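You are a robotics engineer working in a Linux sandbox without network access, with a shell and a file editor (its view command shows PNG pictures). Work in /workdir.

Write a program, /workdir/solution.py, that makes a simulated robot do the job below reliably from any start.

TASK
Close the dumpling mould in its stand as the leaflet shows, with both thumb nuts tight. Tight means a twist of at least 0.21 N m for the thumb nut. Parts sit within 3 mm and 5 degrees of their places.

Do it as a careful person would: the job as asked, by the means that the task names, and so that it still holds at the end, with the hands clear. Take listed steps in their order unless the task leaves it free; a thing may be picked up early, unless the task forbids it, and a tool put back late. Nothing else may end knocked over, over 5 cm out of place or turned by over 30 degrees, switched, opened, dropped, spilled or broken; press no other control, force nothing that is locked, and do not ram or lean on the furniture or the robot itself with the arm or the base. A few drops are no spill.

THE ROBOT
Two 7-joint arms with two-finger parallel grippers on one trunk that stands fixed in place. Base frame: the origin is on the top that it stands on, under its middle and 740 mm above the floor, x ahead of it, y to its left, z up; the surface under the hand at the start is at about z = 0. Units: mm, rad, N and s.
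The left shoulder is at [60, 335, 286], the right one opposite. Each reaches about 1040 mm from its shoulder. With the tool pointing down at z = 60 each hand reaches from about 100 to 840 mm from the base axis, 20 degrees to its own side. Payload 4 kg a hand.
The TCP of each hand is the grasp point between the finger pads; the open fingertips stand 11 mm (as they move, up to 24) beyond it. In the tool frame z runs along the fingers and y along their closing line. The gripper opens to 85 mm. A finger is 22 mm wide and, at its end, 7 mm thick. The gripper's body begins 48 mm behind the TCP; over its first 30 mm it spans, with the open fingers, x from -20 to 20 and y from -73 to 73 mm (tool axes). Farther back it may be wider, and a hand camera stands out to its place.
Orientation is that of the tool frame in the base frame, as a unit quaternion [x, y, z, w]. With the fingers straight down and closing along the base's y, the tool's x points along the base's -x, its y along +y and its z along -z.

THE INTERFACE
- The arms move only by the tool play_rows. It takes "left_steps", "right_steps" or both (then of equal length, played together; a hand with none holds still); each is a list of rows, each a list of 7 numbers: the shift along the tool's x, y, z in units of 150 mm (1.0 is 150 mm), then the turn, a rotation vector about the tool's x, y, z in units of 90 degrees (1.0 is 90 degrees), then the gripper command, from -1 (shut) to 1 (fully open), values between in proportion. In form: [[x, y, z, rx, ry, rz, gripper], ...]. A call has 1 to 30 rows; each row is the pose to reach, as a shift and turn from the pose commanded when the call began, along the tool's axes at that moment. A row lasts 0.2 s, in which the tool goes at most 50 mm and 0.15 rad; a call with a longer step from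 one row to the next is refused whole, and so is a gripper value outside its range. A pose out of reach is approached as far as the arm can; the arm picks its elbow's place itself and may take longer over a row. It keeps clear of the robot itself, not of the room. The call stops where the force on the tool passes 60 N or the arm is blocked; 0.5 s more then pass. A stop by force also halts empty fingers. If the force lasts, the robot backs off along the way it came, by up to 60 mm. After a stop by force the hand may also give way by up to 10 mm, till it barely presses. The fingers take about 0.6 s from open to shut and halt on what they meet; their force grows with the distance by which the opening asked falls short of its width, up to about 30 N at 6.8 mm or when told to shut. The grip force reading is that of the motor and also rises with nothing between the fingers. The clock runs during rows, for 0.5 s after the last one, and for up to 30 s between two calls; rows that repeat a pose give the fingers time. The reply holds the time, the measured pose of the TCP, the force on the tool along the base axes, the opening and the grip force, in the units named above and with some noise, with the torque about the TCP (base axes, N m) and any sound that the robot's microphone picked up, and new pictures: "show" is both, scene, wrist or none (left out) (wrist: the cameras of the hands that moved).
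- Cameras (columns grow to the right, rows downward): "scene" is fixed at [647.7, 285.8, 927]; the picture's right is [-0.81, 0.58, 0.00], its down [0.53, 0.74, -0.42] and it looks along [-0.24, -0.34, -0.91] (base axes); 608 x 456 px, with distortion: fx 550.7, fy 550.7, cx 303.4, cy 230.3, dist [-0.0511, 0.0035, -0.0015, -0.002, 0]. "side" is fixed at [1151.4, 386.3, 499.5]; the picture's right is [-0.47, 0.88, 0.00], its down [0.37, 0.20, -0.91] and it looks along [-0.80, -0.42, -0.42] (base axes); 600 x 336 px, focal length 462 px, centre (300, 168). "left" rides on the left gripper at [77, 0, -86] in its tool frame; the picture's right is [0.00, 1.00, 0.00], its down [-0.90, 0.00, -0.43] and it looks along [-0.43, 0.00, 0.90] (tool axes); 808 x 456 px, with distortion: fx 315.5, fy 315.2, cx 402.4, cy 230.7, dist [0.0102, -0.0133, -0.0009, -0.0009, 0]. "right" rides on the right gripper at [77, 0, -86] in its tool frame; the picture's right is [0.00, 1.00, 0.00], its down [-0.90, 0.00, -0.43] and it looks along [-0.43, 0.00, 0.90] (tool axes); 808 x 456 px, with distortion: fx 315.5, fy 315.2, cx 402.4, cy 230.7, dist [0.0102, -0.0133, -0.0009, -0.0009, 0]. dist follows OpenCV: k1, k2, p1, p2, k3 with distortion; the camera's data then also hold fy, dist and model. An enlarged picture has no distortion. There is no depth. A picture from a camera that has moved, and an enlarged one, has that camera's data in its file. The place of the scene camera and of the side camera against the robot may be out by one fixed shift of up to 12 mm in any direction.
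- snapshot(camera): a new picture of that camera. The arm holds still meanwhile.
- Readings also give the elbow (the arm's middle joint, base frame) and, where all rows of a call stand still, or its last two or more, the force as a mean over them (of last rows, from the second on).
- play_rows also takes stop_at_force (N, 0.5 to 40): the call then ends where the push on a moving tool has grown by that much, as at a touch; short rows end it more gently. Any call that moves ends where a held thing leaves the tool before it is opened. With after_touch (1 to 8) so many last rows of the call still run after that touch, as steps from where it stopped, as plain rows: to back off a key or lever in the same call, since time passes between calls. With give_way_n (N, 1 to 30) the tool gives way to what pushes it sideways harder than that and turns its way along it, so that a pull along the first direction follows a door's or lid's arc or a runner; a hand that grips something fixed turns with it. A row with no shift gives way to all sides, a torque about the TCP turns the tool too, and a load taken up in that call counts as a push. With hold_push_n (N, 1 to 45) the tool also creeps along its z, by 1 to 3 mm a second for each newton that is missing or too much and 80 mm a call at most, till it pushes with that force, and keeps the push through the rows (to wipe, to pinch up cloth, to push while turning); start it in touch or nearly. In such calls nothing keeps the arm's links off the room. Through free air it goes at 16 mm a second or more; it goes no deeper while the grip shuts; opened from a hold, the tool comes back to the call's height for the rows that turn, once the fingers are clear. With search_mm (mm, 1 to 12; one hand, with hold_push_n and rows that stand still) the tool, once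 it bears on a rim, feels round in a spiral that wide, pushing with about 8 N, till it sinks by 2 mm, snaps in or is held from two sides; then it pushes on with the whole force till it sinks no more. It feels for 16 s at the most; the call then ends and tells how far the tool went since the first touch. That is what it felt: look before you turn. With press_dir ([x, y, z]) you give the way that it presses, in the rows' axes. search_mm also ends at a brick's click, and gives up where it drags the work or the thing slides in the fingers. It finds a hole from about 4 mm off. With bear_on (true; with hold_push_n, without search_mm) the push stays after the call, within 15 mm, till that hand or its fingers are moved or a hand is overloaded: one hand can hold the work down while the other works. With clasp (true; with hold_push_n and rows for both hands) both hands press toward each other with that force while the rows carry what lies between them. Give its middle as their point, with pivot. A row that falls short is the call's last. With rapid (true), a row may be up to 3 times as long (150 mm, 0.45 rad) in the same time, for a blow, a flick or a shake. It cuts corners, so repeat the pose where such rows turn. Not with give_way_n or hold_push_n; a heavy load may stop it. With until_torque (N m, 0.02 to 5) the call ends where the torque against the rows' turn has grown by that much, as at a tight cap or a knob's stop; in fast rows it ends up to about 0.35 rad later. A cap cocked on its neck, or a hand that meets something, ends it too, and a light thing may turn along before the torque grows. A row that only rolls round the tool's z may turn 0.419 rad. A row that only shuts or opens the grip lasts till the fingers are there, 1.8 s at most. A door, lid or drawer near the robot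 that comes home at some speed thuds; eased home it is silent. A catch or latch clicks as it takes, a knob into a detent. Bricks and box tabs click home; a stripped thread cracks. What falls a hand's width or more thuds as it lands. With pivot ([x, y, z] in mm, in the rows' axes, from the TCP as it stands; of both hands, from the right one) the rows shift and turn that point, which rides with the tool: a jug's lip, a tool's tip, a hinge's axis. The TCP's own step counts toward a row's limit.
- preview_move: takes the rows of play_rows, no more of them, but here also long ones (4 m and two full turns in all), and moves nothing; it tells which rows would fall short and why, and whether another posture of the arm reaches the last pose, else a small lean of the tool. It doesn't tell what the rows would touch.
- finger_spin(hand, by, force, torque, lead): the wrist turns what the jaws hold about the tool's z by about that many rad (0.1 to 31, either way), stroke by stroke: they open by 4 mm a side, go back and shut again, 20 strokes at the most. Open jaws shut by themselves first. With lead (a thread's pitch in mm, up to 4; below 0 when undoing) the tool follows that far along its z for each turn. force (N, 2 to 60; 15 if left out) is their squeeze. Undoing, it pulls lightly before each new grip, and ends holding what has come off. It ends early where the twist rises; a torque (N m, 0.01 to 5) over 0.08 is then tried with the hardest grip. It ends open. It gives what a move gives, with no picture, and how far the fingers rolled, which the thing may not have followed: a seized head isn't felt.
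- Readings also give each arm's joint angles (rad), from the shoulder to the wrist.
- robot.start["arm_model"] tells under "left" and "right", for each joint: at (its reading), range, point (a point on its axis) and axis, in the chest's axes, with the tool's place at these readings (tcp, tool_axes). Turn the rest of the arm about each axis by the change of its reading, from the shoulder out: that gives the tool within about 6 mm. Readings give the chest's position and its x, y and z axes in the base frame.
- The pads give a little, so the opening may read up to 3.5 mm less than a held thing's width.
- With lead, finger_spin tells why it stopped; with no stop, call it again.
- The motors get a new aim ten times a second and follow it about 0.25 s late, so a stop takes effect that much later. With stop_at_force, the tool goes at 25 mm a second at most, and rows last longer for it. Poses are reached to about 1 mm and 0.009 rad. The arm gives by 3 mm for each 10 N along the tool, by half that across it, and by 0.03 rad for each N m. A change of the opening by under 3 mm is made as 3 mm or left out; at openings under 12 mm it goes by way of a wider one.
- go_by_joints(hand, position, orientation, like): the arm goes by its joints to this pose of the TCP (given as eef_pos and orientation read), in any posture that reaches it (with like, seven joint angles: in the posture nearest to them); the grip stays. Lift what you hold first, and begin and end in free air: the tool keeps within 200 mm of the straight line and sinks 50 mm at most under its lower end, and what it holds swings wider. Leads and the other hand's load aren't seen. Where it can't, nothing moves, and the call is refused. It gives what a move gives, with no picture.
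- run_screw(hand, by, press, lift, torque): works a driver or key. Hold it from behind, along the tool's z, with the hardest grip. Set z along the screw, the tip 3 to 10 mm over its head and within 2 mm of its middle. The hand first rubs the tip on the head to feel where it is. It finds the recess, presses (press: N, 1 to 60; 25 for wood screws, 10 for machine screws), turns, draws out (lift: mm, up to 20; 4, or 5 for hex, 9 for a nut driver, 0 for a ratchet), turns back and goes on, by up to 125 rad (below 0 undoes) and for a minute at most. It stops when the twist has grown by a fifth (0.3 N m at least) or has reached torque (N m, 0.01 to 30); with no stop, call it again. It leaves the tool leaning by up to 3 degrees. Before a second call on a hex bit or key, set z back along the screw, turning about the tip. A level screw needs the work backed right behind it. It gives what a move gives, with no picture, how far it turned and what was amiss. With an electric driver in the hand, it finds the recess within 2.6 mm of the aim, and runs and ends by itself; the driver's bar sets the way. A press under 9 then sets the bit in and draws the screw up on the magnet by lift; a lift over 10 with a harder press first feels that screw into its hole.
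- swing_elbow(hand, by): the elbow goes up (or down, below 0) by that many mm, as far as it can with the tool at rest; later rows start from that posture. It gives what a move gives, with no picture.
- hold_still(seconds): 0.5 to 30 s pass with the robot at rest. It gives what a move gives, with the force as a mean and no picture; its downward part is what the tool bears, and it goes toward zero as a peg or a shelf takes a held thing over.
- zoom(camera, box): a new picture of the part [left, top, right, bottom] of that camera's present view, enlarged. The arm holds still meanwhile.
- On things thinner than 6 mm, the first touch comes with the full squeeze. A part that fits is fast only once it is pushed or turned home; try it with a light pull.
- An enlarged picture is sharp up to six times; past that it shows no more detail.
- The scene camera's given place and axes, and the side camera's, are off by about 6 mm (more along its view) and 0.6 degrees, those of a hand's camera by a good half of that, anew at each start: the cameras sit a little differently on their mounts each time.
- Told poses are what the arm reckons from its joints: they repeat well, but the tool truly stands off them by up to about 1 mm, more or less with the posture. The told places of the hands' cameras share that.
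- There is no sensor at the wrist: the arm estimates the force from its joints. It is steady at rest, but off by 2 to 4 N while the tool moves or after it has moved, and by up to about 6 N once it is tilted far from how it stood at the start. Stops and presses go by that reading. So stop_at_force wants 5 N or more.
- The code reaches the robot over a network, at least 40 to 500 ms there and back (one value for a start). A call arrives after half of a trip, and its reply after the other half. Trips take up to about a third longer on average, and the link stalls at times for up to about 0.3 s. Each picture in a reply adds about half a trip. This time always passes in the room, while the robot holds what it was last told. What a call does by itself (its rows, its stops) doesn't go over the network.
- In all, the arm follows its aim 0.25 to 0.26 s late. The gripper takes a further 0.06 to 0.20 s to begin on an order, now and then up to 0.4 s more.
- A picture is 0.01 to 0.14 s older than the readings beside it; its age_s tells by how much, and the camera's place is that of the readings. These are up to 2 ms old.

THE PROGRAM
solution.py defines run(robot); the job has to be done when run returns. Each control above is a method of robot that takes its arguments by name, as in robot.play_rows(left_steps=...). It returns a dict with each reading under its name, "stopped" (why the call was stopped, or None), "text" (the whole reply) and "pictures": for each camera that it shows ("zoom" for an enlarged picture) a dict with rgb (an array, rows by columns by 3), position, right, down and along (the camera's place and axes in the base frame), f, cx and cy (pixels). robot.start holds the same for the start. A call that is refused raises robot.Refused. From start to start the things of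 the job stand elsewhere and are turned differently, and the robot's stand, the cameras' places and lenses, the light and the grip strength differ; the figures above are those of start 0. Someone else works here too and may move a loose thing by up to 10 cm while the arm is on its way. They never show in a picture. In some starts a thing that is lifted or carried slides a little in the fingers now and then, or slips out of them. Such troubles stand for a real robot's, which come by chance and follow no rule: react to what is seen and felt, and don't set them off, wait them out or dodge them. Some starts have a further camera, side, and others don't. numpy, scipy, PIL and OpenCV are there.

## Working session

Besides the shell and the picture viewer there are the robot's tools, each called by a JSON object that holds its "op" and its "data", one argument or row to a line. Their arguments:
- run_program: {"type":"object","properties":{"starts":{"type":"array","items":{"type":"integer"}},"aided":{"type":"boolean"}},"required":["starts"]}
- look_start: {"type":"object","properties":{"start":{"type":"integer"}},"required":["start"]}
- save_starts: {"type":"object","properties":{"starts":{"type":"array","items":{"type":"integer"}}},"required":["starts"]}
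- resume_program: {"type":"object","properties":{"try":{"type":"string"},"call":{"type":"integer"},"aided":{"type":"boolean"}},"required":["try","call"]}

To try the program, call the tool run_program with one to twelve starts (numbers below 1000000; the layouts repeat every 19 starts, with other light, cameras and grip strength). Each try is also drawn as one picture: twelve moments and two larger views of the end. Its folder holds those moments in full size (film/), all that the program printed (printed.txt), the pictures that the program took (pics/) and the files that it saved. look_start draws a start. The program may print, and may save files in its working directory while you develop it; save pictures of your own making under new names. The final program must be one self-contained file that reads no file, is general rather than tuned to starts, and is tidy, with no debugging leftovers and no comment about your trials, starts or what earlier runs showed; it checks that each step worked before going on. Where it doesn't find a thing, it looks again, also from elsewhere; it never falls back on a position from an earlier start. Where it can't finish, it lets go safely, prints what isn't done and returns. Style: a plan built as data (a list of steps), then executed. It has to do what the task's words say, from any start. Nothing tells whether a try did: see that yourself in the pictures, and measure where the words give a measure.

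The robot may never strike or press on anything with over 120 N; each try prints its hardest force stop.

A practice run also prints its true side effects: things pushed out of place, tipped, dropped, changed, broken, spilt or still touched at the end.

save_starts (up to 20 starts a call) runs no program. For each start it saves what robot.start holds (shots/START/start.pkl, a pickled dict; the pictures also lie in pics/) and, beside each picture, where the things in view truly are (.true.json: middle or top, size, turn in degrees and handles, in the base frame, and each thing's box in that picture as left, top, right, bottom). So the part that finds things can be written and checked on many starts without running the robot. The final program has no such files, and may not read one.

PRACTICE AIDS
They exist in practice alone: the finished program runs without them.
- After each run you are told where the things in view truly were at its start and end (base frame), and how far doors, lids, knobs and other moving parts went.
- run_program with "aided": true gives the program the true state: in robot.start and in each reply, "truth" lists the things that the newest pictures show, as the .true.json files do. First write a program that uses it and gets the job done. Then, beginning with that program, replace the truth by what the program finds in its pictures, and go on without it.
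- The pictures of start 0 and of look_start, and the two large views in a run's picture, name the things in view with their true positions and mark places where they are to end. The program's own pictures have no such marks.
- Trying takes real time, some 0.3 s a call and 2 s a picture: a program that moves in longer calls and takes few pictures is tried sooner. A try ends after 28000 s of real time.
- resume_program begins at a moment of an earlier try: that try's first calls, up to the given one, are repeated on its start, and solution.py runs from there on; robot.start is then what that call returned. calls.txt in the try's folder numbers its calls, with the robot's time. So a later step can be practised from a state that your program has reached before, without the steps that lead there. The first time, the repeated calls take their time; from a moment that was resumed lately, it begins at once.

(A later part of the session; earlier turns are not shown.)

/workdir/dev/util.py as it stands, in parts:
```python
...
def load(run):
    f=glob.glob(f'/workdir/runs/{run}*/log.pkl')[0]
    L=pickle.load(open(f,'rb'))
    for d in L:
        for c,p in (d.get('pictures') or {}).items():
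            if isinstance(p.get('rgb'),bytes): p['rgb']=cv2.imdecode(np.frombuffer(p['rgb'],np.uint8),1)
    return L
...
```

```bash
cd /workdir/dev; cat devlog.py exp6.py exp7.py t_log.py t_fit.py util.py col.py
```

```text
# ---- development only
import pickle as _pk, time as _time
np.set_printoptions(suppress=True,precision=2,linewidth=200)
_LOG=[]
def _show(F): return np.r_[F[:3,3],yaw_of(F)/DEG,tilt_of(F)/DEG]
class _Spy:
    def __init__(s,r): s._r=r; s.start=r.start; s.Refused=r.Refused; s.state={k:v for k,v in r.start.items() if k not in('pictures','text','truth')}; s.n=0; s.t=0; s.old={}
    def resume(s,run,upto):
        import glob
        folder=glob.glob(f'/workdir/runs/{run}*')[0]
        L=_pk.load(open(folder+'/log.pkl','rb'))
        s.start=_pk.load(open(folder+'/start.pkl','rb')) if glob.glob(folder+'/start.pkl') else _pk.load(open('/workdir/shots/'+folder.split('start')[-1]+'/start.pkl','rb'))
        s.old={d['n']:d for d in L if d['n']<=upto}
    def __getattr__(s,name):
        f=getattr(s._r,name)
        def g(**kw):
            if s.n+1 in s.old:
                d=s.old[s.n+1]; assert d['call']==name,(d['n'],d['call'],name)
                r=dict(d['state'],stopped=d['stopped'],text=d['text'] or '',truth=d['truth'],pictures={c:dict(p,rgb=cv2.imdecode(np.frombuffer(p['rgb'],np.uint8),1)) for c,p in d.get('pictures',{}).items()})
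                if s.n+1==len(s.old): print('======== live from here')
            else: r=f(**kw)
            s.n+=1; s.t=r.get('t',s.t)
            if 'left_eef_pos' in r: s.state={k:v for k,v in r.items() if k not in('pictures','text','truth')}
            d={'call':name,'n':s.n,'kw':kw,'state':s.state,'stopped':r.get('stopped'),'truth':r.get('truth'),'text':r.get('text') if name!='play_rows' or r.get('stopped') or 'sound' in r.get('text','') else None}
            if r.get('pictures'):
                d['tag']=s.n; d['pictures']={c:dict(p,rgb=cv2.imencode('.png',p['rgb'])[1].tobytes()) for c,p in r['pictures'].items()}
            _LOG.append(d)
            if r.get('stopped'): print(f'      [{s.n}] STOPPED',r['stopped'][:150])
            for k in r:
                if 'sound' in k or 'heard' in k: print(f'      [{s.n}] {k}',r[k])
            return r
        return g
_SPY=[None]
def _fmt(x):
    if isinstance(x,Arm): return x.hand
    if isinstance(x,(Shape,Part)): return x.name
    if isinstance(x,Fit): return f'Fit({_show(x.frame)} q{x.quality:.2f} n{x.count})'
    if isinstance(x,Grasp): return f'Grasp({_show(x.tool@DOWN)} w{x.width} m{x.margin} c{x.cost:.1f})'
    if isinstance(x,Body): return f'Body({_show(x.frame)})'
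    if isinstance(x,np.ndarray): return str(_show(x if x[2,2]>0 else x@DOWN)) if x.shape==(4,4) else str(x)
    if isinstance(x,(list,tuple)): return '('+', '.join(_fmt(v) for v in x)+')'
    if isinstance(x,(float,np.floating)): return f'{x:.2f}'
    if isinstance(x,(int,str,bool,np.bool_)) or x is None: return str(x)
    return '_'
def _trace(cls,name,after=None):
    f=getattr(cls,name,None)
    if f is None: return
    def g(self,*a,**k):
        s=_SPY[0]; args=', '.join(_fmt(x) for x in (a[:1] if name=='travel' else a))
        try: r=f(self,*a,**k)
        except Trouble as e:
            print(f'  [{s.n} t{s.t:.0f}] {name}({args}) !! {e}'); raise
        print(f'  [{s.n} t{s.t:.0f}] {name}({args}) -> {_fmt(r)}', after(self,*a) if after else '')
        return r
    setattr(cls,name,g)
def _arm(c,arm,*a): return f'at {_show(arm.tool@DOWN)} q7 {arm.joints[6]:.2f} gap {arm.gap}'
_trace(Cell,'find_leaflet',lambda c:_fmt(c.leaflet))
_trace(Cell,'survey',lambda c:_fmt(c.stand)+_fmt(c.loose))
_trace(Cell,'travel',_arm)
_trace(Cell,'calibrate',lambda c,arm:f'{arm.mount[:3]} {arm.mount[3:]/DEG} {_fmt(c.stand)}')
for _n in('sight_stand','refresh','inspect','choose_grasp','put_down','is_seated','recover','place','insert','nut_height','stroke','tighten','audit','locate_fallen','screw_on'): _trace(Cell,_n)
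_trace(Cell,'pick',_arm)
_trace(Cell,'sight_load',lambda c,arm,v:f'hold {untwist(arm.load.hold@DOWN)[:3]} {untwist(DOWN@arm.load.hold)[3:]/DEG}')
_trace(Arm,'feel',lambda arm,t,*a:f'err {arm.tool[:3,3]-t[:3,3]} F {_SPY[0].state[arm.hand+"_force"]}')
_run=run
def run(robot):
    _SPY[0]=_Spy(robot); t0=_time.process_time()
    if 'RESUME' in globals(): _SPY[0].resume(*RESUME)
    _pk.dump(_SPY[0].start,open('start.pkl','wb'))
    try: _run(_SPY[0])
    finally:
        print('cpu',round(_time.process_time()-t0),'calls',_SPY[0].n)
        _pk.dump(_LOG,open('log.pkl','wb'))
def run(robot):
    cell=Cell(robot,[PINK_HALF,BLUE_HALF,FUNNEL_PLATE,*NUTS])
    cell.find_leaflet(); cell.survey()
    for part in cell.parts:
        for attempt in range(3):
            try:
                if part.shape is NUT:
                    arm=cell.fetch(part); cell.insert(arm,part,cell.bring(arm,part)); arm.look(); return
                cell.place(part); break
            except Trouble as e:
                print('TROUBLE',e); cell.recover()
        else: return
RESUME=('009',111)
def run(robot):
    cell=Cell(robot,[PINK_HALF,BLUE_HALF,FUNNEL_PLATE,*NUTS])
    cell.find_leaflet(); cell.survey()
    for part in cell.parts:
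        for attempt in range(3):
            try:
                if part.shape is NUT:
                    arm=cell.fetch(part); cell.insert(arm,part,cell.bring(arm,part)); arm.look(); return nut(cell,arm,part)
                cell.place(part); break
            except Trouble as e:
                print('TROUBLE',e); cell.recover()
def nut(cell,arm,part):
    robot=cell.robot; h=arm.hand; arm.load=None
    def rep(tag):
        st=robot.state; print(tag,robot.n,st['t'],_show(arm.tool@DOWN),'F',st[h+'_force'],'T',st[h+'_ft_torque'],'gap',arm.gap,st[h+'_finger_force'],'q7',arm.joints[6])
    def truth():
        r=robot.snapshot(camera=h); print('    truth',[(t['centre'],t['yaw'],t['tilt']) for t in r['truth'] if 'nut' in t['name'] or 'stand' in t['name']])
    c=np.r_[apply(cell.stand,(-52,0,0))[:2],arm.aim[2,3]]; mid=yaw_of(cell.stand); print(c,arm.aim[:3,3])
    def at(yaw,dz): return pose(*c,mid+yaw*DEG)@pose(z=dz)@DOWN
    def rows(poses,gaps,**kw):
        R=[[*(untwist(inv(arm.aim)@p)/ROW_UNITS).tolist(),g/42.5-1] for p,g in zip(poses,gaps)]
        st=arm.note(robot.play_rows(**{h+'_steps':R},**kw)); arm.aim=poses[-1] if not st else arm.tool; arm.opening=gaps[-1]; return st
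    def roll(a,rate): n=math.ceil(abs(a)/rate); return [arm.aim@pose(yaw=a*k/n) for k in range(1,n+1)]
    def back(dz,to=55):
        P=roll(wrap(heading(arm.aim)-mid-to*DEG),0.4); end=at(to,dz)
        rows([arm.aim]+P+[end,end],[39]*(len(P)+2)+[0])
    P=roll(wrap(heading(arm.aim)-mid+55*DEG),0.4); rows(P,[0]*len(P)); z=0; total=25*DEG
    while total<32.5:
        z=-total*1.25/2/math.pi; back(z); t0=robot.state[h+'_ft_torque'][2]; y0=heading(arm.tool)
        P=roll(110*DEG,0.4); st=rows(P,[0]*len(P),until_torque=0.3); total+=wrap(y0-heading(arm.tool)); rep(f'stroke {total:.1f} t0 {t0}')
    truth(); y00=yaw_of(cell.stand); done=0
    for k in range(4):
        z=-total*1.25/2/math.pi; back(z); print('regrip',robot.n)
        for j in range(16):
            y0=heading(arm.tool); rows(roll(0.12,1),[0]); total+=wrap(y0-heading(arm.tool)); rep(f'step {total:.2f}')
            if j%2==1:
                r=robot.snapshot(camera=h); T=[(t['centre'],t['yaw']) for t in r['truth'] if 'nut' in t['name'] or 'stand' in t['name']]; print('     truth',T)
                if T[0][1]<97: done=1; break
        if done: break
    arm.grip(39); rep('open'); truth()
    for push in (2,4,6):
        back(z+3); rows([pose(z=-push)@arm.aim],[0]); rep(f'push {push}')
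        for j in range(8):
            rows(roll(0.04,1),[0]); rep('step')
            if j%4==3: truth()
        arm.grip(39); rep('open'); truth()
        r=robot.snapshot(camera=h); t=[t for t in r['truth'] if 'stand' in t['name']][0]
        c[:2]=[t['centre'][:2] for t in r['truth'] if 'nut' in t['name'] and t['centre'][2]>50][0]; mid=t['yaw']*DEG
from t_fit import *
L=load(sys.argv[1]); a=int(sys.argv[2]); b=int(sys.argv[3])
for e in L:
    if a<=e['n']<=b:
        st=e['state']; hs=[h for h in('left','right') if h+'_steps' in e['kw'] or e['kw'].get('hand')==h]
        for h in hs:
            rows=e['kw'].get(h+'_steps')
            print(e['n'],st['t'],e['call'],h,len(rows) if rows else '',np.array(rows[-1])*[150,150,150,90,90,90,1] if rows else e['kw'],{k:v for k,v in e['kw'].items() if 'steps' not in k and rows},show(toolpose(st,h)@DOWN),'F',st[h+'_force'],'Tz',st[h+'_ft_torque'][2],'gap',st[h+'_finger_gap'],np.array(st[h+'_joint angles']),e['stopped'] or '')
        if not hs: print(e['n'],e['call'],e['kw'])
import time,sys
src=''.join(open(f'src/{n}').read() for n in ('1_geometry.py','2_shapes.py','3_vision.py')); exec(src)
from util import *
np.set_printoptions(suppress=True,precision=2,linewidth=200)
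def toolpose(st,h='left'):
    T=pose(*st[h+'_eef_pos']); T[:3,:3]=Rotation.from_quat(st[h+'_orientation']).as_matrix(); return T
def mkview(P,tag,mount=None,h='left'):
    p,st=P[tag]; return View(p,mount,[Body(toolpose(st,h),gripper(st[h+'_finger_gap']))])
def draw(view,items,k=2,crop=None,known=()):
    im=cv2.resize(view.rgb.astype('u1'),None,fx=k,fy=k,interpolation=cv2.INTER_CUBIC)
    allp=[]
    for shape,f in items:
        e=shape.edges(apply(inv(f.frame),view.eye)); X=apply(f.frame,e[:,:3])
        s=view.sees(X,[*known]+([] if shape.colour else [body(shape,f.frame)]))
        px=view.project(X[s]); allp.append(px)
        for u in px: cv2.circle(im,tuple(((u+.5)*k-.5).round().astype(int)),1,(255,0,0),-1)
        if f.matches is not None:
            for u in f.matches[1]: cv2.circle(im,tuple(((u+.5)*k-.5).round().astype(int)),1,(0,255,0),-1)
    if crop:
        c=(np.vstack(allp).min(0)+np.vstack(allp).max(0))/2*k
        x=int(np.clip(c[0]-crop[0]/2,0,im.shape[1]-crop[0])); y=int(np.clip(c[1]-crop[1]/2,0,im.shape[0]-crop[1]))
        im=im[y:y+crop[1],x:x+crop[0]]
    return im
def show(F): return np.r_[F[:3,3],yaw_of(F)/DEG,tilt_of(F)/DEG]
FLAT=(6,6,.3,.002,.002,.1)
def cal(P,tags,around,verbose=True):
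    S=[]
    for t in tags:
        v=mkview(P,t); t0=time.time()
        sc,g=search(STAND,[v],around,50,2.5)[0]; t1=time.time()
        f=fit(STAND,v,g,(6,6,4,.01,.01,.1),reach=6); m=marks_agree(v,f.frame)
        if m<0: f=fit(STAND,v,f.frame@pose(yaw=math.pi),(6,6,4,.01,.01,.1),reach=2)
        if verbose: print(t,'%.2f'%sc,show(g),show(f.frame),'q %.2f n %d marks %.2f  t %.2f %.2f'%(f.quality,f.count,m,t1-t0,time.time()-t1))
        S.append((v,f))
    m,F,rms=calibrate(S); print('mount',m[:3],m[3:]/DEG,'stand',show(F),rms)
    return m,F,S
if __name__=='__main__':
    for run,around,n in (('003',(545,20),7),('004',(426,44),4)):
        P=pics(load(run))
        m,F,S=cal(P,[f'stand{i}' for i in range(1,n)]+(['stand0'] if run=='004' else []),around)
        mz,Fz,Sz=cal(P,[f'standz{i}' for i in range(1,n)]+(['standz0'] if run=='004' else []),around,False)
        for sub in itertools.combinations(range(min(4,len(S))),3):
            m3,F3,r=calibrate([S[i] for i in sub]); print('   ',sub,m3[:3],m3[3:]/DEG,show(F3))
        for sub in itertools.combinations(range(min(4,len(S))),2):
            m3,F3,r=calibrate([S[i] for i in sub]); print('   ',sub,m3[:3],m3[3:]/DEG,show(F3))
        for t in P:
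            if t.startswith('stand'):
                v=mkview(P,t,m); f=fit(STAND,v,F@pose(2,-2,0,.02),FLAT); print('  ',t,show(inv(F)@f.frame),'%.2f'%f.quality,f.count)
        if run=='004': mont([draw(v,[(STAND,f)],2,(800,600)) for v,f in S],'a',2)
import pickle, cv2, numpy as np, glob
def load(run):
    f=glob.glob(f'/workdir/runs/{run}*/log.pkl')[0]
    L=pickle.load(open(f,'rb'))
    for d in L:
        for c,p in (d.get('pictures') or {}).items():
            if isinstance(p.get('rgb'),bytes): p['rgb']=cv2.imdecode(np.frombuffer(p['rgb'],np.uint8),1)
    return L
def pics(L): return {d['tag']:(list(d['pictures'].values())[0],d['state']) for d in L if d.get('tag') and d.get('pictures')}
def mont(ims,out,cols=2,scale=1,labels=None):
    ims=[np.ascontiguousarray(i[:,:,::-1]) for i in ims]
    if labels:
        for i,l in zip(ims,labels): cv2.putText(i,str(l),(5,22),0,0.7,(0,0,255),2)
    h=max(i.shape[0] for i in ims); w=max(i.shape[1] for i in ims)
    ims=[cv2.copyMakeBorder(i,0,h-i.shape[0],0,w-i.shape[1],0) for i in ims]
    while len(ims)%cols: ims.append(np.zeros_like(ims[0]))
    m=np.vstack([np.hstack(ims[k:k+cols]) for k in range(0,len(ims),cols)])
    if scale!=1: m=cv2.resize(m,None,fx=scale,fy=scale,interpolation=cv2.INTER_AREA if scale<1 else cv2.INTER_CUBIC)
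    cv2.imwrite('/workdir/pics/'+out+'.png',m)
import pickle, json, glob, numpy as np, cv2
from dims import cam, proj, rz
from util import mont
np.set_printoptions(suppress=True,precision=2,linewidth=200)
def things(s):
    seen={}
    for f in glob.glob(f'../shots/{s}/pics/*.true.json'):
        for t in json.load(open(f))['things']: seen[(t['name'],tuple(t['centre']))]=t
    return list(seen.values())
if __name__=='__main__':
  R={}; ims=[]
  for s in range(19):
    d=pickle.load(open(f'../shots/{s}/start.pkl','rb')); T=things(s)
    for cn,p in d['pictures'].items():
        c,A=cam(p,np.zeros(6)); im=p['rgb'].astype('f4')
        def samp(t,pts):
            X=np.array(pts,float)@rz(np.radians(t['yaw'])).T+np.r_[t['centre'][:2],0]
            u=proj(p,c,A,X); 
            if u.min()<0 or u[:,0].max()>im.shape[1]-1 or u[:,1].max()>im.shape[0]-1: return None
            return np.median(im[u[:,1].round().astype(int),u[:,0].round().astype(int)],0)
        L=np.log(im+8); u=L[...,0]-L[...,1]; v=L[...,2]-L[...,1]
        m=(u>-.03)&(u<.35)&(v<-.12)&(v>-.7)
        tab=np.median(im[m],0); lt=np.log(tab+8)
        R.setdefault(('table',cn),[]).append([lt[0]-lt[1],lt[2]-lt[1],tab[1]])
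        for t in T:
            n=t['name'][:4]
            pts={'moul':[(70,40,14),(-70,40,14),(70,-40,14),(-70,-40,14),(0,45,14)],'pink':[(0,0,30),(0,8,30),(0,-8,30)],'blue':[(0,0,30),(0,8,30),(0,-8,30)],'funn':[(36,10,6),(-36,10,6),(36,-10,6),(-36,-10,6),(-40,0,6)],'thum':[(8,0,15),(-8,0,15),(0,8,15),(0,-8,15),(6,6,15)],'leaf':[(x,-92,9) for x in(-150,-50,0,50,150)]}[n]
            r=samp(t,pts)
            if r is not None:
                l=np.log(r+8)-lt; R.setdefault((n,cn),[]).append([l[0]-l[1],l[2]-l[1],l[1]])
            if n=='leaf' and cn in('scene',) and s in (1,2,10,11,12,15):
                xs,ss=np.meshgrid(np.arange(-230,230),np.arange(320,-20,-1)); a=np.radians(62)
                X=np.c_[xs.ravel(),-96.5+ss.ravel()*np.cos(a),ss.ravel()*np.sin(a)+2]@rz(np.radians(t['yaw'])).T+np.r_[t['centre'][:2],0]
                uu=proj(p,c,A,X).reshape(340,460,2).astype('f4'); ims.append(cv2.remap(p['rgb'],uu,None,cv2.INTER_LINEAR))
  for k,v in sorted(R.items()):
    v=np.array(v); print(k,len(v),*[np.percentile(v[:,i],[0,15,50,85,100]) for i in range(3)])
  mont(ims,'a',3)
```

```bash
cd /workdir; ls runs; ls runs/013*; sed -n '/live from here/,$p' runs/013*/printed.txt | cut -c1-220
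```

```text
002_start0
003_start0
004_start16
005_start16
006_start16
007_start16
008_start16
009_start16
010_start16
011_start16
012_start16
013_start16
calls.txt
film
film.png
log.pkl
pics
printed.txt
solution.py
start.pkl
======== live from here
[436.89  -6.61 108.59] [436.13  -5.79 108.59]
stroke 2.4 t0 -0.07 114 158.2 [434.9   -7.9  108.    45.8    0.11] F [-4.0, -0.2, -0.4] T [0.24, -0.01, 0.12] gap 30.0 42.0 q7 1.283
stroke 4.3 t0 -0.12 116 164.3 [435.2   -7.8  108.2   46.01   0.11] F [-2.6, -1.2, 0.7] T [-0.03, 0.05, 0.03] gap 29.6 42.1 q7 1.26
stroke 6.2 t0 -0.11 118 170.2 [434.8   -7.9  107.4   45.69   0.11] F [-3.4, -2.1, 0.2] T [-0.01, 0.09, 0.01] gap 30.0 41.7 q7 1.237
stroke 8.1 t0 -0.18 120 176.3 [434.7  -8.3 107.2  45.9   0. ] F [-3.4, -1.6, 2.5] T [-0.12, 0.01, -0.03] gap 30.0 42.2 q7 1.213
stroke 10.1 t0 0.07 122 182.2 [435.1   -8.3  106.6   46.31   0.11] F [-3.2, -2.3, 1.0] T [0.05, -0.1, -0.13] gap 29.6 41.8 q7 1.187
stroke 12.0 t0 0.03 124 188.3 [434.9   -8.1  106.2   46.05   0.  ] F [-2.4, -0.3, 1.1] T [-0.47, -0.08, -0.24] gap 30.0 41.6 q7 1.171
stroke 13.9 t0 -0.17 126 194.1 [435.6   -7.8  105.9   45.8    0.11] F [-2.2, -0.3, 0.5] T [-0.03, 0.23, 0.06] gap 30.0 42.4 q7 1.155
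stroke 15.8 t0 -0.08 128 200.0 [435.1   -8.2  105.5   46.01   0.  ] F [-4.4, 0.1, 1.8] T [-0.31, -0.2, -0.03] gap 29.6 41.5 q7 1.129
stroke 17.8 t0 -0.09 130 205.6 [434.8   -8.5  105.3   45.9    0.16] F [-3.8, -1.7, 0.0] T [-0.1, -0.26, -0.04] gap 30.0 41.7 q7 1.114
stroke 19.7 t0 -0.07 132 211.7 [435.4  -8.  104.6  45.9   0. ] F [-6.0, 0.6, 0.1] T [-0.2, -0.25, 0.02] gap 30.0 41.5 q7 1.089
stroke 21.6 t0 0.0 134 217.6 [435.    -8.1  104.4   46.05   0.  ] F [-3.8, -2.5, 1.3] T [-0.11, -0.29, -0.07] gap 30.0 42.1 q7 1.066
stroke 23.5 t0 -0.22 136 224.5 [435.1   -8.2  103.8   45.9    0.11] F [-1.7, -1.3, 0.7] T [0.01, 0.28, -0.09] gap 30.0 41.7 q7 1.045
stroke 25.5 t0 0.1 138 230.2 [435.1   -8.   103.1   46.05   0.  ] F [-1.7, -1.4, -0.1] T [-0.28, -0.1, -0.08] gap 29.6 41.7 q7 1.025
stroke 27.4 t0 0.04 140 235.6 [435.4   -7.9  103.    46.16   0.26] F [-0.9, -0.5, 0.1] T [-0.14, 0.04, -0.14] gap 30.0 42.0 q7 1.005
stroke 29.3 t0 -0.13 142 241.2 [435.6   -7.9  102.8   46.01   0.11] F [-2.3, -0.8, 1.6] T [-0.05, -0.18, 0.06] gap 30.0 41.9 q7 0.988
      [144] STOPPED stopped in row 5 (left hand): the torque grew by the amount asked; the commanded pose is now the measured one
stroke 31.0 t0 -0.25 144 247.4 [435.7   -7.8  102.    57.23   0.11] F [-0.7, 1.8, 0.4] T [-0.22, -0.01, -0.31] gap 29.6 41.6 q7 0.862
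stroke 33.0 t0 0.02 146 252.7 [435.5   -7.7  102.1   46.26   0.36] F [-2.5, -1.1, 1.1] T [-0.22, -0.25, -0.1] gap 30.0 41.5 q7 0.935
    truth [([426.0, 44.0, 41.0], 102.0, 0), ([227.0, 68.0, 9.0], -22.0, 0), ([436.0, -7.0, 81.0], 46.0, 0)]
regrip 148
step 33.07 149 257.1 [436.5   -7.5  102.7  149.62   0.36] F [-0.4, -1.1, 0.1] T [-0.22, 0.06, -0.06] gap 29.6 42.1 q7 0.047
step 33.20 150 258.0 [436.4   -7.5  102.7  142.44   0.34] F [-0.8, -0.1, 0.5] T [-0.37, 0.0, -0.16] gap 29.6 41.7 q7 0.145
     truth [([426.0, 44.0, 41.0], 102.0), ([227.0, 68.0, 9.0], -22.0), ([436.0, -7.0, 81.0], 32.0)]
step 33.32 152 259.1 [436.3   -7.5  102.7  135.59   0.32] F [-0.2, -1.3, 0.7] T [-0.15, -0.23, 0.0] gap 29.6 41.8 q7 0.244
step 33.44 153 259.9 [436.2   -7.5  102.7  128.82   0.36] F [-0.4, -1.2, 0.7] T [-0.16, -0.25, -0.15] gap 29.6 41.5 q7 0.339
     truth [([426.0, 44.0, 41.0], 102.0), ([227.0, 68.0, 9.0], -22.0), ([436.0, -7.0, 81.0], 18.0)]
step 33.56 155 261.0 [436.2   -7.5  102.6  121.85   0.26] F [-0.7, -1.6, 0.9] T [-0.16, -0.12, -0.2] gap 29.6 42.3 q7 0.436
step 33.68 156 261.8 [436.2   -7.6  102.6  115.     0.36] F [0.2, -2.0, 1.5] T [0.05, -0.19, 0.13] gap 29.6 41.2 q7 0.532
     truth [([426.0, 44.0, 41.0], 102.0), ([227.0, 68.0, 9.0], -22.0), ([436.0, -7.0, 81.0], 5.0)]
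step 33.80 158 262.9 [436.1   -7.6  102.6  108.14   0.26] F [-1.1, -1.7, 1.3] T [0.02, -0.07, 0.0] gap 29.6 41.7 q7 0.628
step 33.91 159 263.7 [436.1   -7.6  102.6  101.45   0.26] F [-1.2, -3.1, 1.6] T [-0.1, -0.05, -0.13] gap 29.6 41.9 q7 0.723
     truth [([426.0, 44.0, 41.0], 102.0), ([227.0, 68.0, 9.0], -22.0), ([436.0, -7.0, 81.0], -9.0)]
step 34.03 161 264.8 [436.    -7.5  102.5   94.46   0.32] F [-2.1, -1.8, 1.8] T [-0.12, -0.47, -0.11] gap 29.6 41.9 q7 0.822
step 34.16 162 265.7 [436.    -7.5  102.5   87.57   0.32] F [-3.3, -2.5, 2.5] T [0.02, -0.33, 0.01] gap 29.6 41.6 q7 0.92
     truth [([426.0, 44.0, 41.0], 102.0), ([227.0, 68.0, 9.0], -22.0), ([436.0, -7.0, 81.0], -23.0)]
step 34.28 164 266.8 [436.    -7.5  102.5   80.51   0.26] F [-2.6, -2.3, 2.6] T [0.05, -0.09, -0.12] gap 29.6 41.8 q7 1.019
step 34.40 165 267.6 [436.3   -7.5  102.4   73.49   0.36] F [-1.7, -2.3, 1.7] T [0.01, 0.0, 0.04] gap 29.6 41.6 q7 1.119
     truth [([426.0, 44.0, 41.0], 102.0), ([227.0, 68.0, 9.0], -22.0), ([436.0, -7.0, 81.0], -37.0)]
step 34.52 167 268.7 [436.3   -7.6  102.4   66.74   0.23] F [-2.1, -1.2, 1.7] T [0.14, -0.22, -0.08] gap 29.6 41.7 q7 1.213
step 34.64 168 269.5 [436.3   -7.6  102.3   59.84   0.26] F [-2.8, -1.3, 1.2] T [-0.19, -0.1, -0.11] gap 29.6 42.0 q7 1.306
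     truth [([426.0, 44.0, 41.0], 102.0), ([227.0, 68.0, 9.0], -22.0), ([436.0, -7.0, 81.0], -50.0)]
step 34.76 170 270.7 [436.2   -7.5  102.3   52.98   0.26] F [-1.7, -2.0, 1.3] T [-0.15, -0.01, -0.17] gap 29.6 41.4 q7 1.422
step 34.88 171 271.5 [436.2   -7.5  102.3   46.16   0.26] F [-1.5, -3.4, 1.5] T [0.03, 0.12, 0.03] gap 29.6 42.0 q7 1.52
     truth [([426.0, 44.0, 41.0], 102.0), ([227.0, 68.0, 9.0], -22.0), ([436.0, -7.0, 81.0], -64.0)]
regrip 173
step 35.00 174 276.2 [436.7   -7.3  102.2  149.4    0.23] F [-1.7, 0.6, 0.9] T [-0.11, -0.44, -0.22] gap 30.0 42.1 q7 0.578
step 35.11 175 277.0 [436.7   -7.3  102.2  142.8    0.11] F [0.4, 1.4, 1.1] T [-0.28, 0.03, -0.13] gap 30.0 41.5 q7 0.679
     truth [([426.0, 44.0, 41.0], 102.0), ([227.0, 68.0, 9.0], -22.0), ([436.0, -7.0, 81.0], -78.0)]
step 35.24 177 278.1 [436.7   -7.4  102.2  135.59   0.  ] F [-0.8, 0.9, 0.7] T [-0.22, -0.36, 0.01] gap 30.0 41.9 q7 0.796
step 35.36 178 278.9 [436.7   -7.4  102.1  128.82   0.  ] F [0.0, -2.5, 0.2] T [0.05, -0.23, -0.08] gap 30.0 41.9 q7 0.899
     truth [([426.0, 44.0, 41.0], 102.0), ([227.0, 68.0, 9.0], -22.0), ([436.0, -7.0, 81.0], -92.0)]
step 35.48 180 280.0 [436.6   -7.4  102.1  121.69   0.11] F [-0.4, -2.4, 0.6] T [-0.26, -0.18, 0.01] gap 30.0 41.8 q7 1.007
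step 35.60 181 280.8 [436.6   -7.4  102.1  114.91   0.26] F [-1.8, -2.0, 0.8] T [-0.1, -0.29, -0.11] gap 30.0 41.8 q7 1.121
     truth [([426.0, 44.0, 41.0], 102.0), ([227.0, 68.0, 9.0], -22.0), ([436.0, -7.0, 81.0], -106.0)]
step 35.72 183 281.9 [436.6   -7.4  102.1  107.82   0.26] F [-2.2, -1.4, -0.2] T [-0.37, -0.32, -0.08] gap 30.0 41.5 q7 1.225
step 35.84 184 282.7 [436.5   -7.4  102.   101.12   0.32] F [-0.2, -0.6, 0.1] T [-0.45, -0.16, 0.03] gap 30.0 41.3 q7 1.328
     truth [([426.0, 44.0, 41.0], 102.0), ([227.0, 68.0, 9.0], -22.0), ([436.0, -7.0, 81.0], -120.0)]
step 35.96 186 283.8 [436.5   -7.4  102.    94.13   0.36] F [-1.0, -1.4, 1.5] T [-0.13, -0.05, -0.04] gap 30.0 42.0 q7 1.443
step 36.08 187 284.7 [436.5   -7.4  102.    87.25   0.32] F [0.1, -1.4, 0.1] T [-0.21, -0.12, -0.23] gap 30.0 41.7 q7 1.543
     truth [([426.0, 44.0, 41.0], 102.0), ([227.0, 68.0, 9.0], -22.0), ([436.0, -7.0, 81.0], -133.0)]
step 36.20 189 285.8 [436.5   -7.4  102.    80.51   0.32] F [-3.3, -0.8, 1.8] T [-0.19, -0.14, 0.03] gap 30.0 42.1 q7 1.642
step 36.32 190 286.6 [436.4   -7.3  102.    73.74   0.36] F [-3.1, -0.9, 1.6] T [-0.4, -0.35, -0.2] gap 30.0 42.3 q7 1.756
     truth [([426.0, 44.0, 41.0], 102.0), ([227.0, 68.0, 9.0], -22.0), ([436.0, -7.0, 81.0], -147.0)]
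step 36.44 192 287.6 [436.4   -7.4  101.9   66.74   0.26] F [-2.1, -0.9, 0.5] T [-0.44, -0.22, -0.13] gap 30.0 42.1 q7 1.854
step 36.56 193 288.5 [436.4   -7.3  101.9   59.75   0.26] F [-2.1, 0.4, 1.6] T [-0.47, -0.17, -0.27] gap 30.0 42.0 q7 1.957
     truth [([426.0, 44.0, 41.0], 102.0), ([227.0, 68.0, 9.0], -22.0), ([436.0, -7.0, 81.0], -161.0)]
step 36.68 195 289.7 [436.4   -7.3  101.9   52.98   0.26] F [-2.5, -1.2, 2.0] T [-0.07, -0.26, -0.19] gap 30.0 41.9 q7 2.058
step 36.80 196 290.5 [436.4   -7.3  101.9   46.16   0.32] F [-2.4, -0.6, 2.4] T [-0.16, -0.13, -0.12] gap 30.0 41.7 q7 2.157
     truth [([426.0, 44.0, 41.0], 102.0), ([227.0, 68.0, 9.0], -22.0), ([436.0, -7.0, 81.0], -174.0)]
regrip 198
step 36.92 199 295.6 [436.4   -7.2  101.2  149.4    0.16] F [0.2, -0.1, 1.4] T [-0.11, -0.07, 0.05] gap 30.0 42.1 q7 0.641
step 37.04 200 296.4 [436.4   -7.2  101.2  142.55   0.11] F [0.5, 0.3, 0.8] T [-0.08, 0.1, -0.02] gap 30.0 42.4 q7 0.75
     truth [([426.0, 44.0, 41.0], 102.0), ([227.0, 68.0, 9.0], -22.0), ([436.0, -7.0, 81.0], 172.0)]
step 37.16 202 297.4 [436.4   -7.2  101.2  135.48   0.11] F [0.7, 0.5, 0.9] T [-0.06, 0.04, 0.02] gap 30.0 41.9 q7 0.871
step 37.29 203 298.3 [436.4   -7.2  101.1  128.46   0.11] F [0.0, 1.3, 0.5] T [-0.09, -0.14, -0.05] gap 30.0 42.0 q7 0.981
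     truth [([426.0, 44.0, 41.0], 102.0), ([227.0, 68.0, 9.0], -22.0), ([436.0, -7.0, 81.0], 158.0)]
step 37.40 205 299.4 [436.4   -7.2  101.1  121.85   0.11] F [-0.6, 1.6, 2.0] T [-0.19, -0.15, 0.0] gap 30.0 42.3 q7 1.087
step 37.52 206 300.2 [436.4   -7.2  101.1  114.91   0.11] F [-0.6, 1.5, 1.1] T [-0.04, -0.29, -0.18] gap 30.0 42.1 q7 1.204
     truth [([426.0, 44.0, 41.0], 102.0), ([227.0, 68.0, 9.0], -22.0), ([436.0, -7.0, 81.0], 144.0)]
step 37.64 208 301.2 [436.4   -7.2  101.1  108.3    0.11] F [1.0, 1.3, 0.7] T [-0.17, 0.0, 0.01] gap 30.0 41.6 q7 1.306
step 37.76 209 302.1 [436.4   -7.2  101.   101.45   0.11] F [-2.5, 1.1, 0.6] T [-0.08, -0.24, -0.05] gap 30.0 41.7 q7 1.41
     truth [([426.0, 44.0, 41.0], 102.0), ([227.0, 68.0, 9.0], -22.0), ([436.0, -7.0, 80.0], 131.0)]
step 37.88 211 303.1 [436.4   -7.2  101.    94.62   0.16] F [-0.8, 1.4, 1.8] T [-0.08, -0.32, -0.1] gap 30.0 42.1 q7 1.525
step 37.99 212 304.0 [436.4   -7.3  101.    88.06   0.11] F [-0.6, 0.9, 0.3] T [-0.08, -0.22, 0.22] gap 30.0 41.2 q7 1.625
     truth [([426.0, 44.0, 41.0], 102.0), ([227.0, 68.0, 9.0], -22.0), ([436.0, -7.0, 80.0], 118.0)]
step 38.11 214 305.0 [436.3   -7.3  101.    81.24   0.16] F [0.3, 0.7, -0.3] T [-0.12, 0.03, 0.28] gap 29.6 41.8 q7 1.742
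step 38.23 215 305.9 [436.4   -7.2  100.9   74.4    0.16] F [-2.8, 1.8, 1.6] T [-0.26, -0.22, 0.24] gap 30.0 41.9 q7 1.843
     truth [([426.0, 44.0, 41.0], 102.0), ([227.0, 68.0, 9.0], -22.0), ([436.0, -7.0, 80.0], 117.0)]
step 38.35 217 306.9 [436.5   -7.   100.9   67.32   0.  ] F [-0.1, -0.1, 0.7] T [-0.04, -0.09, 0.19] gap 30.0 42.3 q7 1.951
step 38.47 218 307.8 [436.6   -6.8  100.8   60.77   0.11] F [-0.2, 1.2, 0.8] T [-0.1, -0.12, 0.17] gap 29.6 41.5 q7 2.058
     truth [([426.0, 44.0, 41.0], 102.0), ([227.0, 68.0, 9.0], -22.0), ([436.0, -7.0, 80.0], 115.0)]
step 38.59 220 308.9 [436.7   -6.5  100.7   53.49   0.11] F [-0.2, 1.4, 0.0] T [-0.2, -0.14, 0.08] gap 30.0 41.4 q7 2.168
step 38.72 221 310.4 [436.9   -6.5  100.8   46.31   0.16] F [-0.8, 1.6, 0.3] T [0.0, -0.28, 0.21] gap 29.6 41.4 q7 2.279
     truth [([426.0, 44.0, 41.0], 102.0), ([227.0, 68.0, 9.0], -22.0), ([436.0, -7.0, 80.0], 114.0)]
regrip 223
step 38.83 224 315.5 [436.7   -7.2  101.7  149.87   0.11] F [0.4, 1.5, 0.4] T [-0.53, -0.16, 0.08] gap 29.6 41.6 q7 0.639
step 38.96 225 317.0 [436.6   -7.2  101.7  142.55   0.16] F [-0.4, 1.4, 3.3] T [-0.13, 0.04, 0.06] gap 30.0 41.5 q7 0.763
     truth [([426.0, 44.0, 41.0], 102.0), ([227.0, 68.0, 9.0], -22.0), ([436.0, -7.0, 80.0], 114.0)]
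step 39.08 227 318.1 [436.9   -7.4  101.5  135.95   0.23] F [-0.5, 0.1, 3.4] T [-0.29, 0.05, 0.28] gap 29.6 41.8 q7 0.871
step 39.20 228 319.0 [436.7   -7.3  101.3  129.07   0.36] F [0.9, -0.6, 3.1] T [-0.21, 0.22, 0.19] gap 30.0 41.3 q7 0.99
     truth [([426.0, 44.0, 41.0], 102.0), ([227.0, 68.0, 9.0], -22.0), ([436.0, -7.0, 80.0], 114.0)]
step 39.31 230 320.0 [436.1   -6.8  101.3  122.51   0.16] F [-1.7, 1.1, 1.4] T [-0.04, 0.05, 0.23] gap 29.6 42.2 q7 1.091
step 39.43 231 320.9 [436.5   -7.3  101.1  115.48   0.11] F [-0.7, -0.9, 0.9] T [-0.22, 0.0, 0.17] gap 30.0 41.3 q7 1.197
     truth [([426.0, 44.0, 41.0], 102.0), ([227.0, 68.0, 9.0], -22.0), ([436.0, -7.0, 80.0], 113.0)]
step 39.56 233 322.0 [436.2   -6.9  101.2  108.39   0.26] F [-2.0, 0.0, 0.6] T [-0.13, -0.11, 0.23] gap 30.0 41.2 q7 1.321
step 39.68 234 322.9 [436.7   -7.4  101.   101.45   0.32] F [-2.6, -0.1, -0.1] T [-0.3, -0.3, 0.18] gap 30.0 41.4 q7 1.433
     truth [([426.0, 44.0, 41.0], 102.0), ([227.0, 68.0, 9.0], -22.0), ([436.0, -7.0, 80.0], 113.0)]
step 39.80 236 324.0 [436.4   -6.8  101.1   94.46   0.26] F [-3.7, 0.8, 0.4] T [-0.28, -0.31, 0.01] gap 30.0 41.6 q7 1.539
step 39.91 237 324.9 [436.4   -7.1  100.9   87.89   0.11] F [-0.8, -0.2, 0.3] T [-0.14, 0.16, 0.07] gap 29.6 41.5 q7 1.646
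     truth [([426.0, 44.0, 41.0], 102.0), ([227.0, 68.0, 9.0], -22.0), ([436.0, -7.0, 80.0], 112.0)]
step 40.03 239 325.9 [436.2   -7.5  101.    80.99   0.16] F [-2.8, 1.2, 0.6] T [-0.36, 0.02, 0.15] gap 30.0 41.8 q7 1.751
step 40.16 240 326.8 [436.8   -6.5  100.8   73.99   0.32] F [-3.1, 1.4, 1.2] T [-0.16, 0.03, 0.23] gap 29.6 41.5 q7 1.868
     truth [([426.0, 44.0, 41.0], 102.0), ([227.0, 68.0, 9.0], -22.0), ([436.0, -7.0, 80.0], 112.0)]
step 40.27 242 327.9 [437.    -6.2  100.8   67.32   0.32] F [-1.0, 1.5, 0.0] T [0.02, -0.13, 0.3] gap 30.0 42.1 q7 1.967
step 40.40 243 328.7 [436.7   -6.7  100.7   60.16   0.  ] F [-0.1, 2.1, 0.2] T [-0.17, 0.07, 0.01] gap 29.6 41.5 q7 2.077
     truth [([426.0, 44.0, 41.0], 102.0), ([227.0, 68.0, 9.0], -22.0), ([436.0, -7.0, 80.0], 112.0)]
step 40.51 245 329.8 [436.6   -7.   100.7   53.75   0.11] F [-0.3, 0.0, 1.7] T [0.05, 0.0, 0.23] gap 30.0 41.6 q7 2.182
step 40.64 246 330.6 [436.7   -6.9  100.6   46.41   0.26] F [0.5, -0.1, 0.3] T [0.06, -0.06, 0.07] gap 30.0 42.2 q7 2.292
     truth [([426.0, 44.0, 41.0], 102.0), ([227.0, 68.0, 9.0], -22.0), ([436.0, -7.0, 80.0], 111.0)]
open 248 332.0 [436.7   -6.9  100.6   45.8    0.26] F [0.2, 0.2, 0.5] T [0.01, -0.01, -0.16] gap 38.8 0.1 q7 2.3
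    truth [([426.0, 44.0, 41.0], 102.0, 0), ([227.0, 68.0, 9.0], -22.0, 0), ([436.0, -7.0, 80.0], 111.0, 0)]
push 2 251 336.9 [436.9   -7.5  103.6  156.1    0.23] F [-0.8, -2.2, 1.4] T [-0.32, -0.32, 0.05] gap 30.0 41.4 q7 0.546
step 252 337.7 [437.2   -7.5  103.5  154.59   0.23] F [-0.4, -2.1, 2.4] T [-0.32, -0.03, 0.33] gap 30.0 42.4 q7 0.574
step 253 338.6 [437.2   -7.6  103.4  152.09   0.34] F [0.6, -3.0, 4.6] T [-0.19, 0.0, 0.43] gap 30.0 41.6 q7 0.616
step 254 339.4 [437.4   -7.7  103.3  149.98   0.26] F [-0.1, -3.4, 2.0] T [-0.08, 0.06, 0.23] gap 29.6 41.9 q7 0.651
step 255 340.2 [437.    -7.5  103.2  147.59   0.26] F [-1.0, -2.6, 2.7] T [0.08, -0.08, 0.51] gap 29.6 41.5 q7 0.689
    truth [([426.0, 44.0, 41.0], 102.0, 0), ([227.0, 68.0, 9.0], -22.0, 0), ([436.0, -7.0, 80.0], 111.0, 0)]
step 257 341.3 [436.9   -7.5  103.2  145.31   0.32] F [-0.4, -3.1, 1.2] T [-0.28, -0.08, 0.42] gap 30.0 42.2 q7 0.733
step 258 342.1 [436.9   -7.5  103.1  143.17   0.26] F [-1.4, -2.9, 2.6] T [-0.06, -0.21, 0.24] gap 30.0 41.3 q7 0.77
step 259 343.0 [436.7   -7.4  103.   140.74   0.46] F [-2.0, -1.6, 3.3] T [-0.32, -0.24, 0.23] gap 30.0 42.2 q7 0.808
step 260 343.8 [436.7   -7.4  102.9  138.31   0.11] F [-3.0, -1.8, 2.3] T [-0.01, -0.31, 0.24] gap 30.0 41.6 q7 0.845
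    truth [([426.0, 44.0, 41.0], 102.0, 0), ([227.0, 68.0, 9.0], -22.0, 0), ([436.0, -7.0, 80.0], 110.0, 0)]
open 262 345.7 [436.7   -7.3  102.8  138.16   0.11] F [-1.5, 1.4, -0.2] T [-0.04, -0.31, -0.01] gap 38.8 0.1 q7 0.846
    truth [([426.0, 44.0, 41.0], 102.0, 0), ([227.0, 68.0, 9.0], -22.0, 0), ([436.0, -7.0, 80.0], 110.0, 0)]
push 4 266 349.3 [436.4   -7.1  103.9  156.93   0.23] F [-3.1, 2.2, 7.6] T [0.01, -0.26, -0.04] gap 30.0 41.6 q7 0.548
step 267 350.2 [436.5   -7.2  103.8  155.29   0.26] F [-0.9, 1.5, 6.6] T [-0.09, -0.03, 0.31] gap 30.0 41.7 q7 0.576
step 268 351.0 [436.8   -7.3  103.6  152.93   0.16] F [-0.3, 1.3, 6.7] T [-0.04, -0.33, 0.2] gap 30.0 41.6 q7 0.613
step 269 351.9 [436.6   -7.3  103.4  150.57   0.34] F [-0.8, 1.2, 6.2] T [-0.07, -0.32, 0.04] gap 30.0 41.4 q7 0.651
step 270 352.7 [436.3   -7.3  103.2  148.31   0.16] F [0.3, 0.1, 4.7] T [0.07, -0.41, 0.2] gap 29.6 42.2 q7 0.684
    truth [([426.0, 44.0, 41.0], 102.0, 0), ([227.0, 68.0, 9.0], -22.0, 0), ([436.0, -7.0, 80.0], 109.0, 0)]
step 272 353.8 [436.2   -7.2  103.1  146.39   0.47] F [-0.5, 0.7, 7.1] T [0.15, -0.26, 0.05] gap 29.6 41.6 q7 0.723
step 273 354.6 [436.3   -7.3  102.9  143.89   0.23] F [-0.1, 0.5, 4.9] T [0.01, -0.19, 0.24] gap 30.0 41.8 q7 0.763
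step 274 355.5 [436.1   -7.2  102.7  141.57   0.16] F [-2.7, 1.6, 7.9] T [0.04, -0.09, 0.26] gap 30.0 41.7 q7 0.798
step 275 356.4 [436.8   -7.3  102.5  139.14   0.46] F [1.4, 0.5, 4.3] T [-0.19, 0.06, 0.09] gap 30.0 41.3 q7 0.841
    truth [([426.0, 44.0, 41.0], 102.0, 0), ([227.0, 68.0, 9.0], -22.0, 0), ([436.0, -7.0, 80.0], 109.0, 0)]
open 277 358.1 [436.7   -7.2  102.5  139.04   0.46] F [0.0, 1.1, 0.5] T [-0.1, 0.02, -0.22] gap 38.8 0.1 q7 0.843
    truth [([426.0, 44.0, 41.0], 102.0, 0), ([227.0, 68.0, 9.0], -22.0, 0), ([436.0, -7.0, 80.0], 109.0, 0)]
push 6 281 361.7 [436.1   -7.3  104.3  156.93   0.16] F [-1.5, 3.5, 13.6] T [0.01, -0.09, -0.16] gap 30.0 42.3 q7 0.553
step 282 362.5 [436.3   -7.3  104.1  155.29   0.26] F [-0.8, 2.7, 11.4] T [-0.13, 0.05, 0.08] gap 30.0 42.0 q7 0.581
step 283 363.4 [436.4   -7.4  103.8  153.04   0.34] F [-1.1, 2.6, 13.7] T [-0.17, 0.06, 0.19] gap 30.0 42.0 q7 0.62
step 284 364.2 [436.8   -7.3  103.4  150.34   0.26] F [0.7, 2.4, 10.5] T [0.05, 0.03, 0.24] gap 30.0 41.8 q7 0.658
step 285 365.1 [436.8   -7.3  103.2  148.31   0.46] F [1.0, 1.3, 9.7] T [0.13, 0.12, 0.17] gap 30.0 42.3 q7 0.7
    truth [([426.0, 44.0, 41.0], 102.0, 0), ([227.0, 68.0, 9.0], -22.0, 0), ([437.0, -7.0, 80.0], 108.0, 0)]
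step 287 366.1 [436.8   -7.3  103.   146.03   0.46] F [1.0, 1.5, 8.4] T [-0.16, 0.04, 0.28] gap 29.6 42.0 q7 0.74
step 288 367.0 [436.5   -7.3  102.7  144.     0.11] F [1.1, 1.6, 10.5] T [-0.05, 0.23, 0.19] gap 29.6 41.5 q7 0.771
step 289 367.8 [436.5   -7.3  102.5  141.72   0.11] F [1.4, 2.2, 7.9] T [-0.24, -0.28, 0.32] gap 30.0 41.7 q7 0.806
step 290 368.8 [436.5   -7.4  102.2  139.14   0.11] F [0.7, 2.0, 7.6] T [-0.06, -0.12, 0.26] gap 30.0 41.9 q7 0.846
    truth [([426.0, 44.0, 41.0], 102.0, 0), ([227.0, 68.0, 9.0], -22.0, 0), ([436.0, -7.0, 80.0], 108.0, 0)]
open 292 370.4 [436.4   -7.4  102.2  139.04   0.26] F [-0.7, 1.1, 0.8] T [-0.07, -0.12, -0.06] gap 38.8 0.0 q7 0.846
    truth [([426.0, 44.0, 41.0], 102.0, 0), ([227.0, 68.0, 9.0], -22.0, 0), ([436.0, -7.0, 80.0], 108.0, 0)]
cpu 8 calls 294
```

View /workdir/start0/pics/000_scene.png

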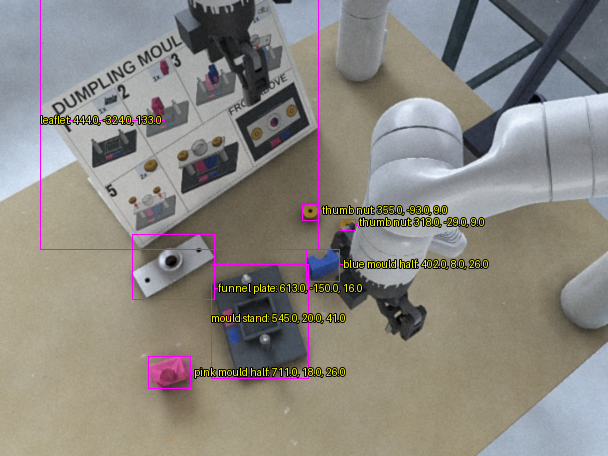

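```bash
cd /workdir/dev; python3 -c "
import pickle
d=pickle.load(open('../shots/16/start.pkl','rb')); print(d['arm_model']['left']['range'])"
cat > exp8.py <<'EOF'
import numpy as np, math
from scipy.spatial.transform import Rotation as R
def run(robot):
    h='left'; S={'r':robot.start}
    def yaw(): 
        m=R.from_quat(S['r'][h+'_orientation']).as_matrix()@np.diag([-1,1,-1]); return math.degrees(math.atan2(m[1,0],m[0,0]))
    def play(rows,**k):
        S['r']=robot.play_rows(left_steps=rows,**k); return S['r']['stopped']
    def row(a=0,g=39,d=(0,0,0)): return [d[0]/150,d[1]/150,d[2]/150,0,0,a/90,g/42.5-1]
    def truth():
        r=robot.snapshot(camera=h); return [(t['centre'],t['yaw']) for t in r['truth'] if ('nut' in t['name'] and t['centre'][2]>50) or 'stand' in t['name']]
    def back(z,g=0):
        a=yaw()-156; n=max(1,math.ceil(abs(a)/22))
        m=R.from_quat(S['r'][h+'_orientation']).as_matrix()
        d=m.T@(np.array([436.6,-7.1,z])-S['r'][h+'_eef_pos'])
        play([row()]+[row(a*k/n) for k in range(1,n+1)]+[row(a,39,d)]*2+[row(a,g,d)])
    def stroke(z,thr,rate,total=45,g=0):
        back(z,g); t0=S['r'][h+'_ft_torque'][2]; y0=yaw(); p0=S['r'][h+'_eef_pos']
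        n=math.ceil(total/rate); st=play([row(total*k/n,g) for k in range(1,n+1)],until_torque=thr)
        print(f'z {z} g {g} thr {thr} rate {rate} turned {y0-yaw():.1f} stopped {bool(st)} t0 {t0} t1',S['r'][h+'_ft_torque'][2],'F',S['r'][h+'_force'],p0)
        return st
    print(truth())
    for rate in (3,15):
        for thr in (0.3,0.4,0.5,0.6,0.7):
            for k in range(2): stroke(102,thr,rate)
        print(truth())
    for z in (100,104,106,108):
        for thr in (0.3,0.4,0.5,0.6): stroke(z,thr,3,30)
        print(truth())
    for thr in (0.15,0.15,0.2,0.2,0.25,0.25): stroke(102,thr,3,30,39)
EOF
cp exp8.py ../solution.py; sed -n 245,250p ../runs/013*/calls.txt | cut -c1-200
```

```text
[[-3.05433, 3.05433], [-2.19911, 2.19911], [-3.05433, 3.05433], [0.03491, 2.53073], [-3.05433, 3.05433], [-2.04204, 2.04204], [-3.05433, 3.05433]]
245 329.8 s play_rows
246 330.6 s play_rows
247 330.8 s snapshot
248 332.0 s play_rows
249 332.1 s snapshot
250 336.0 s play_rows
```

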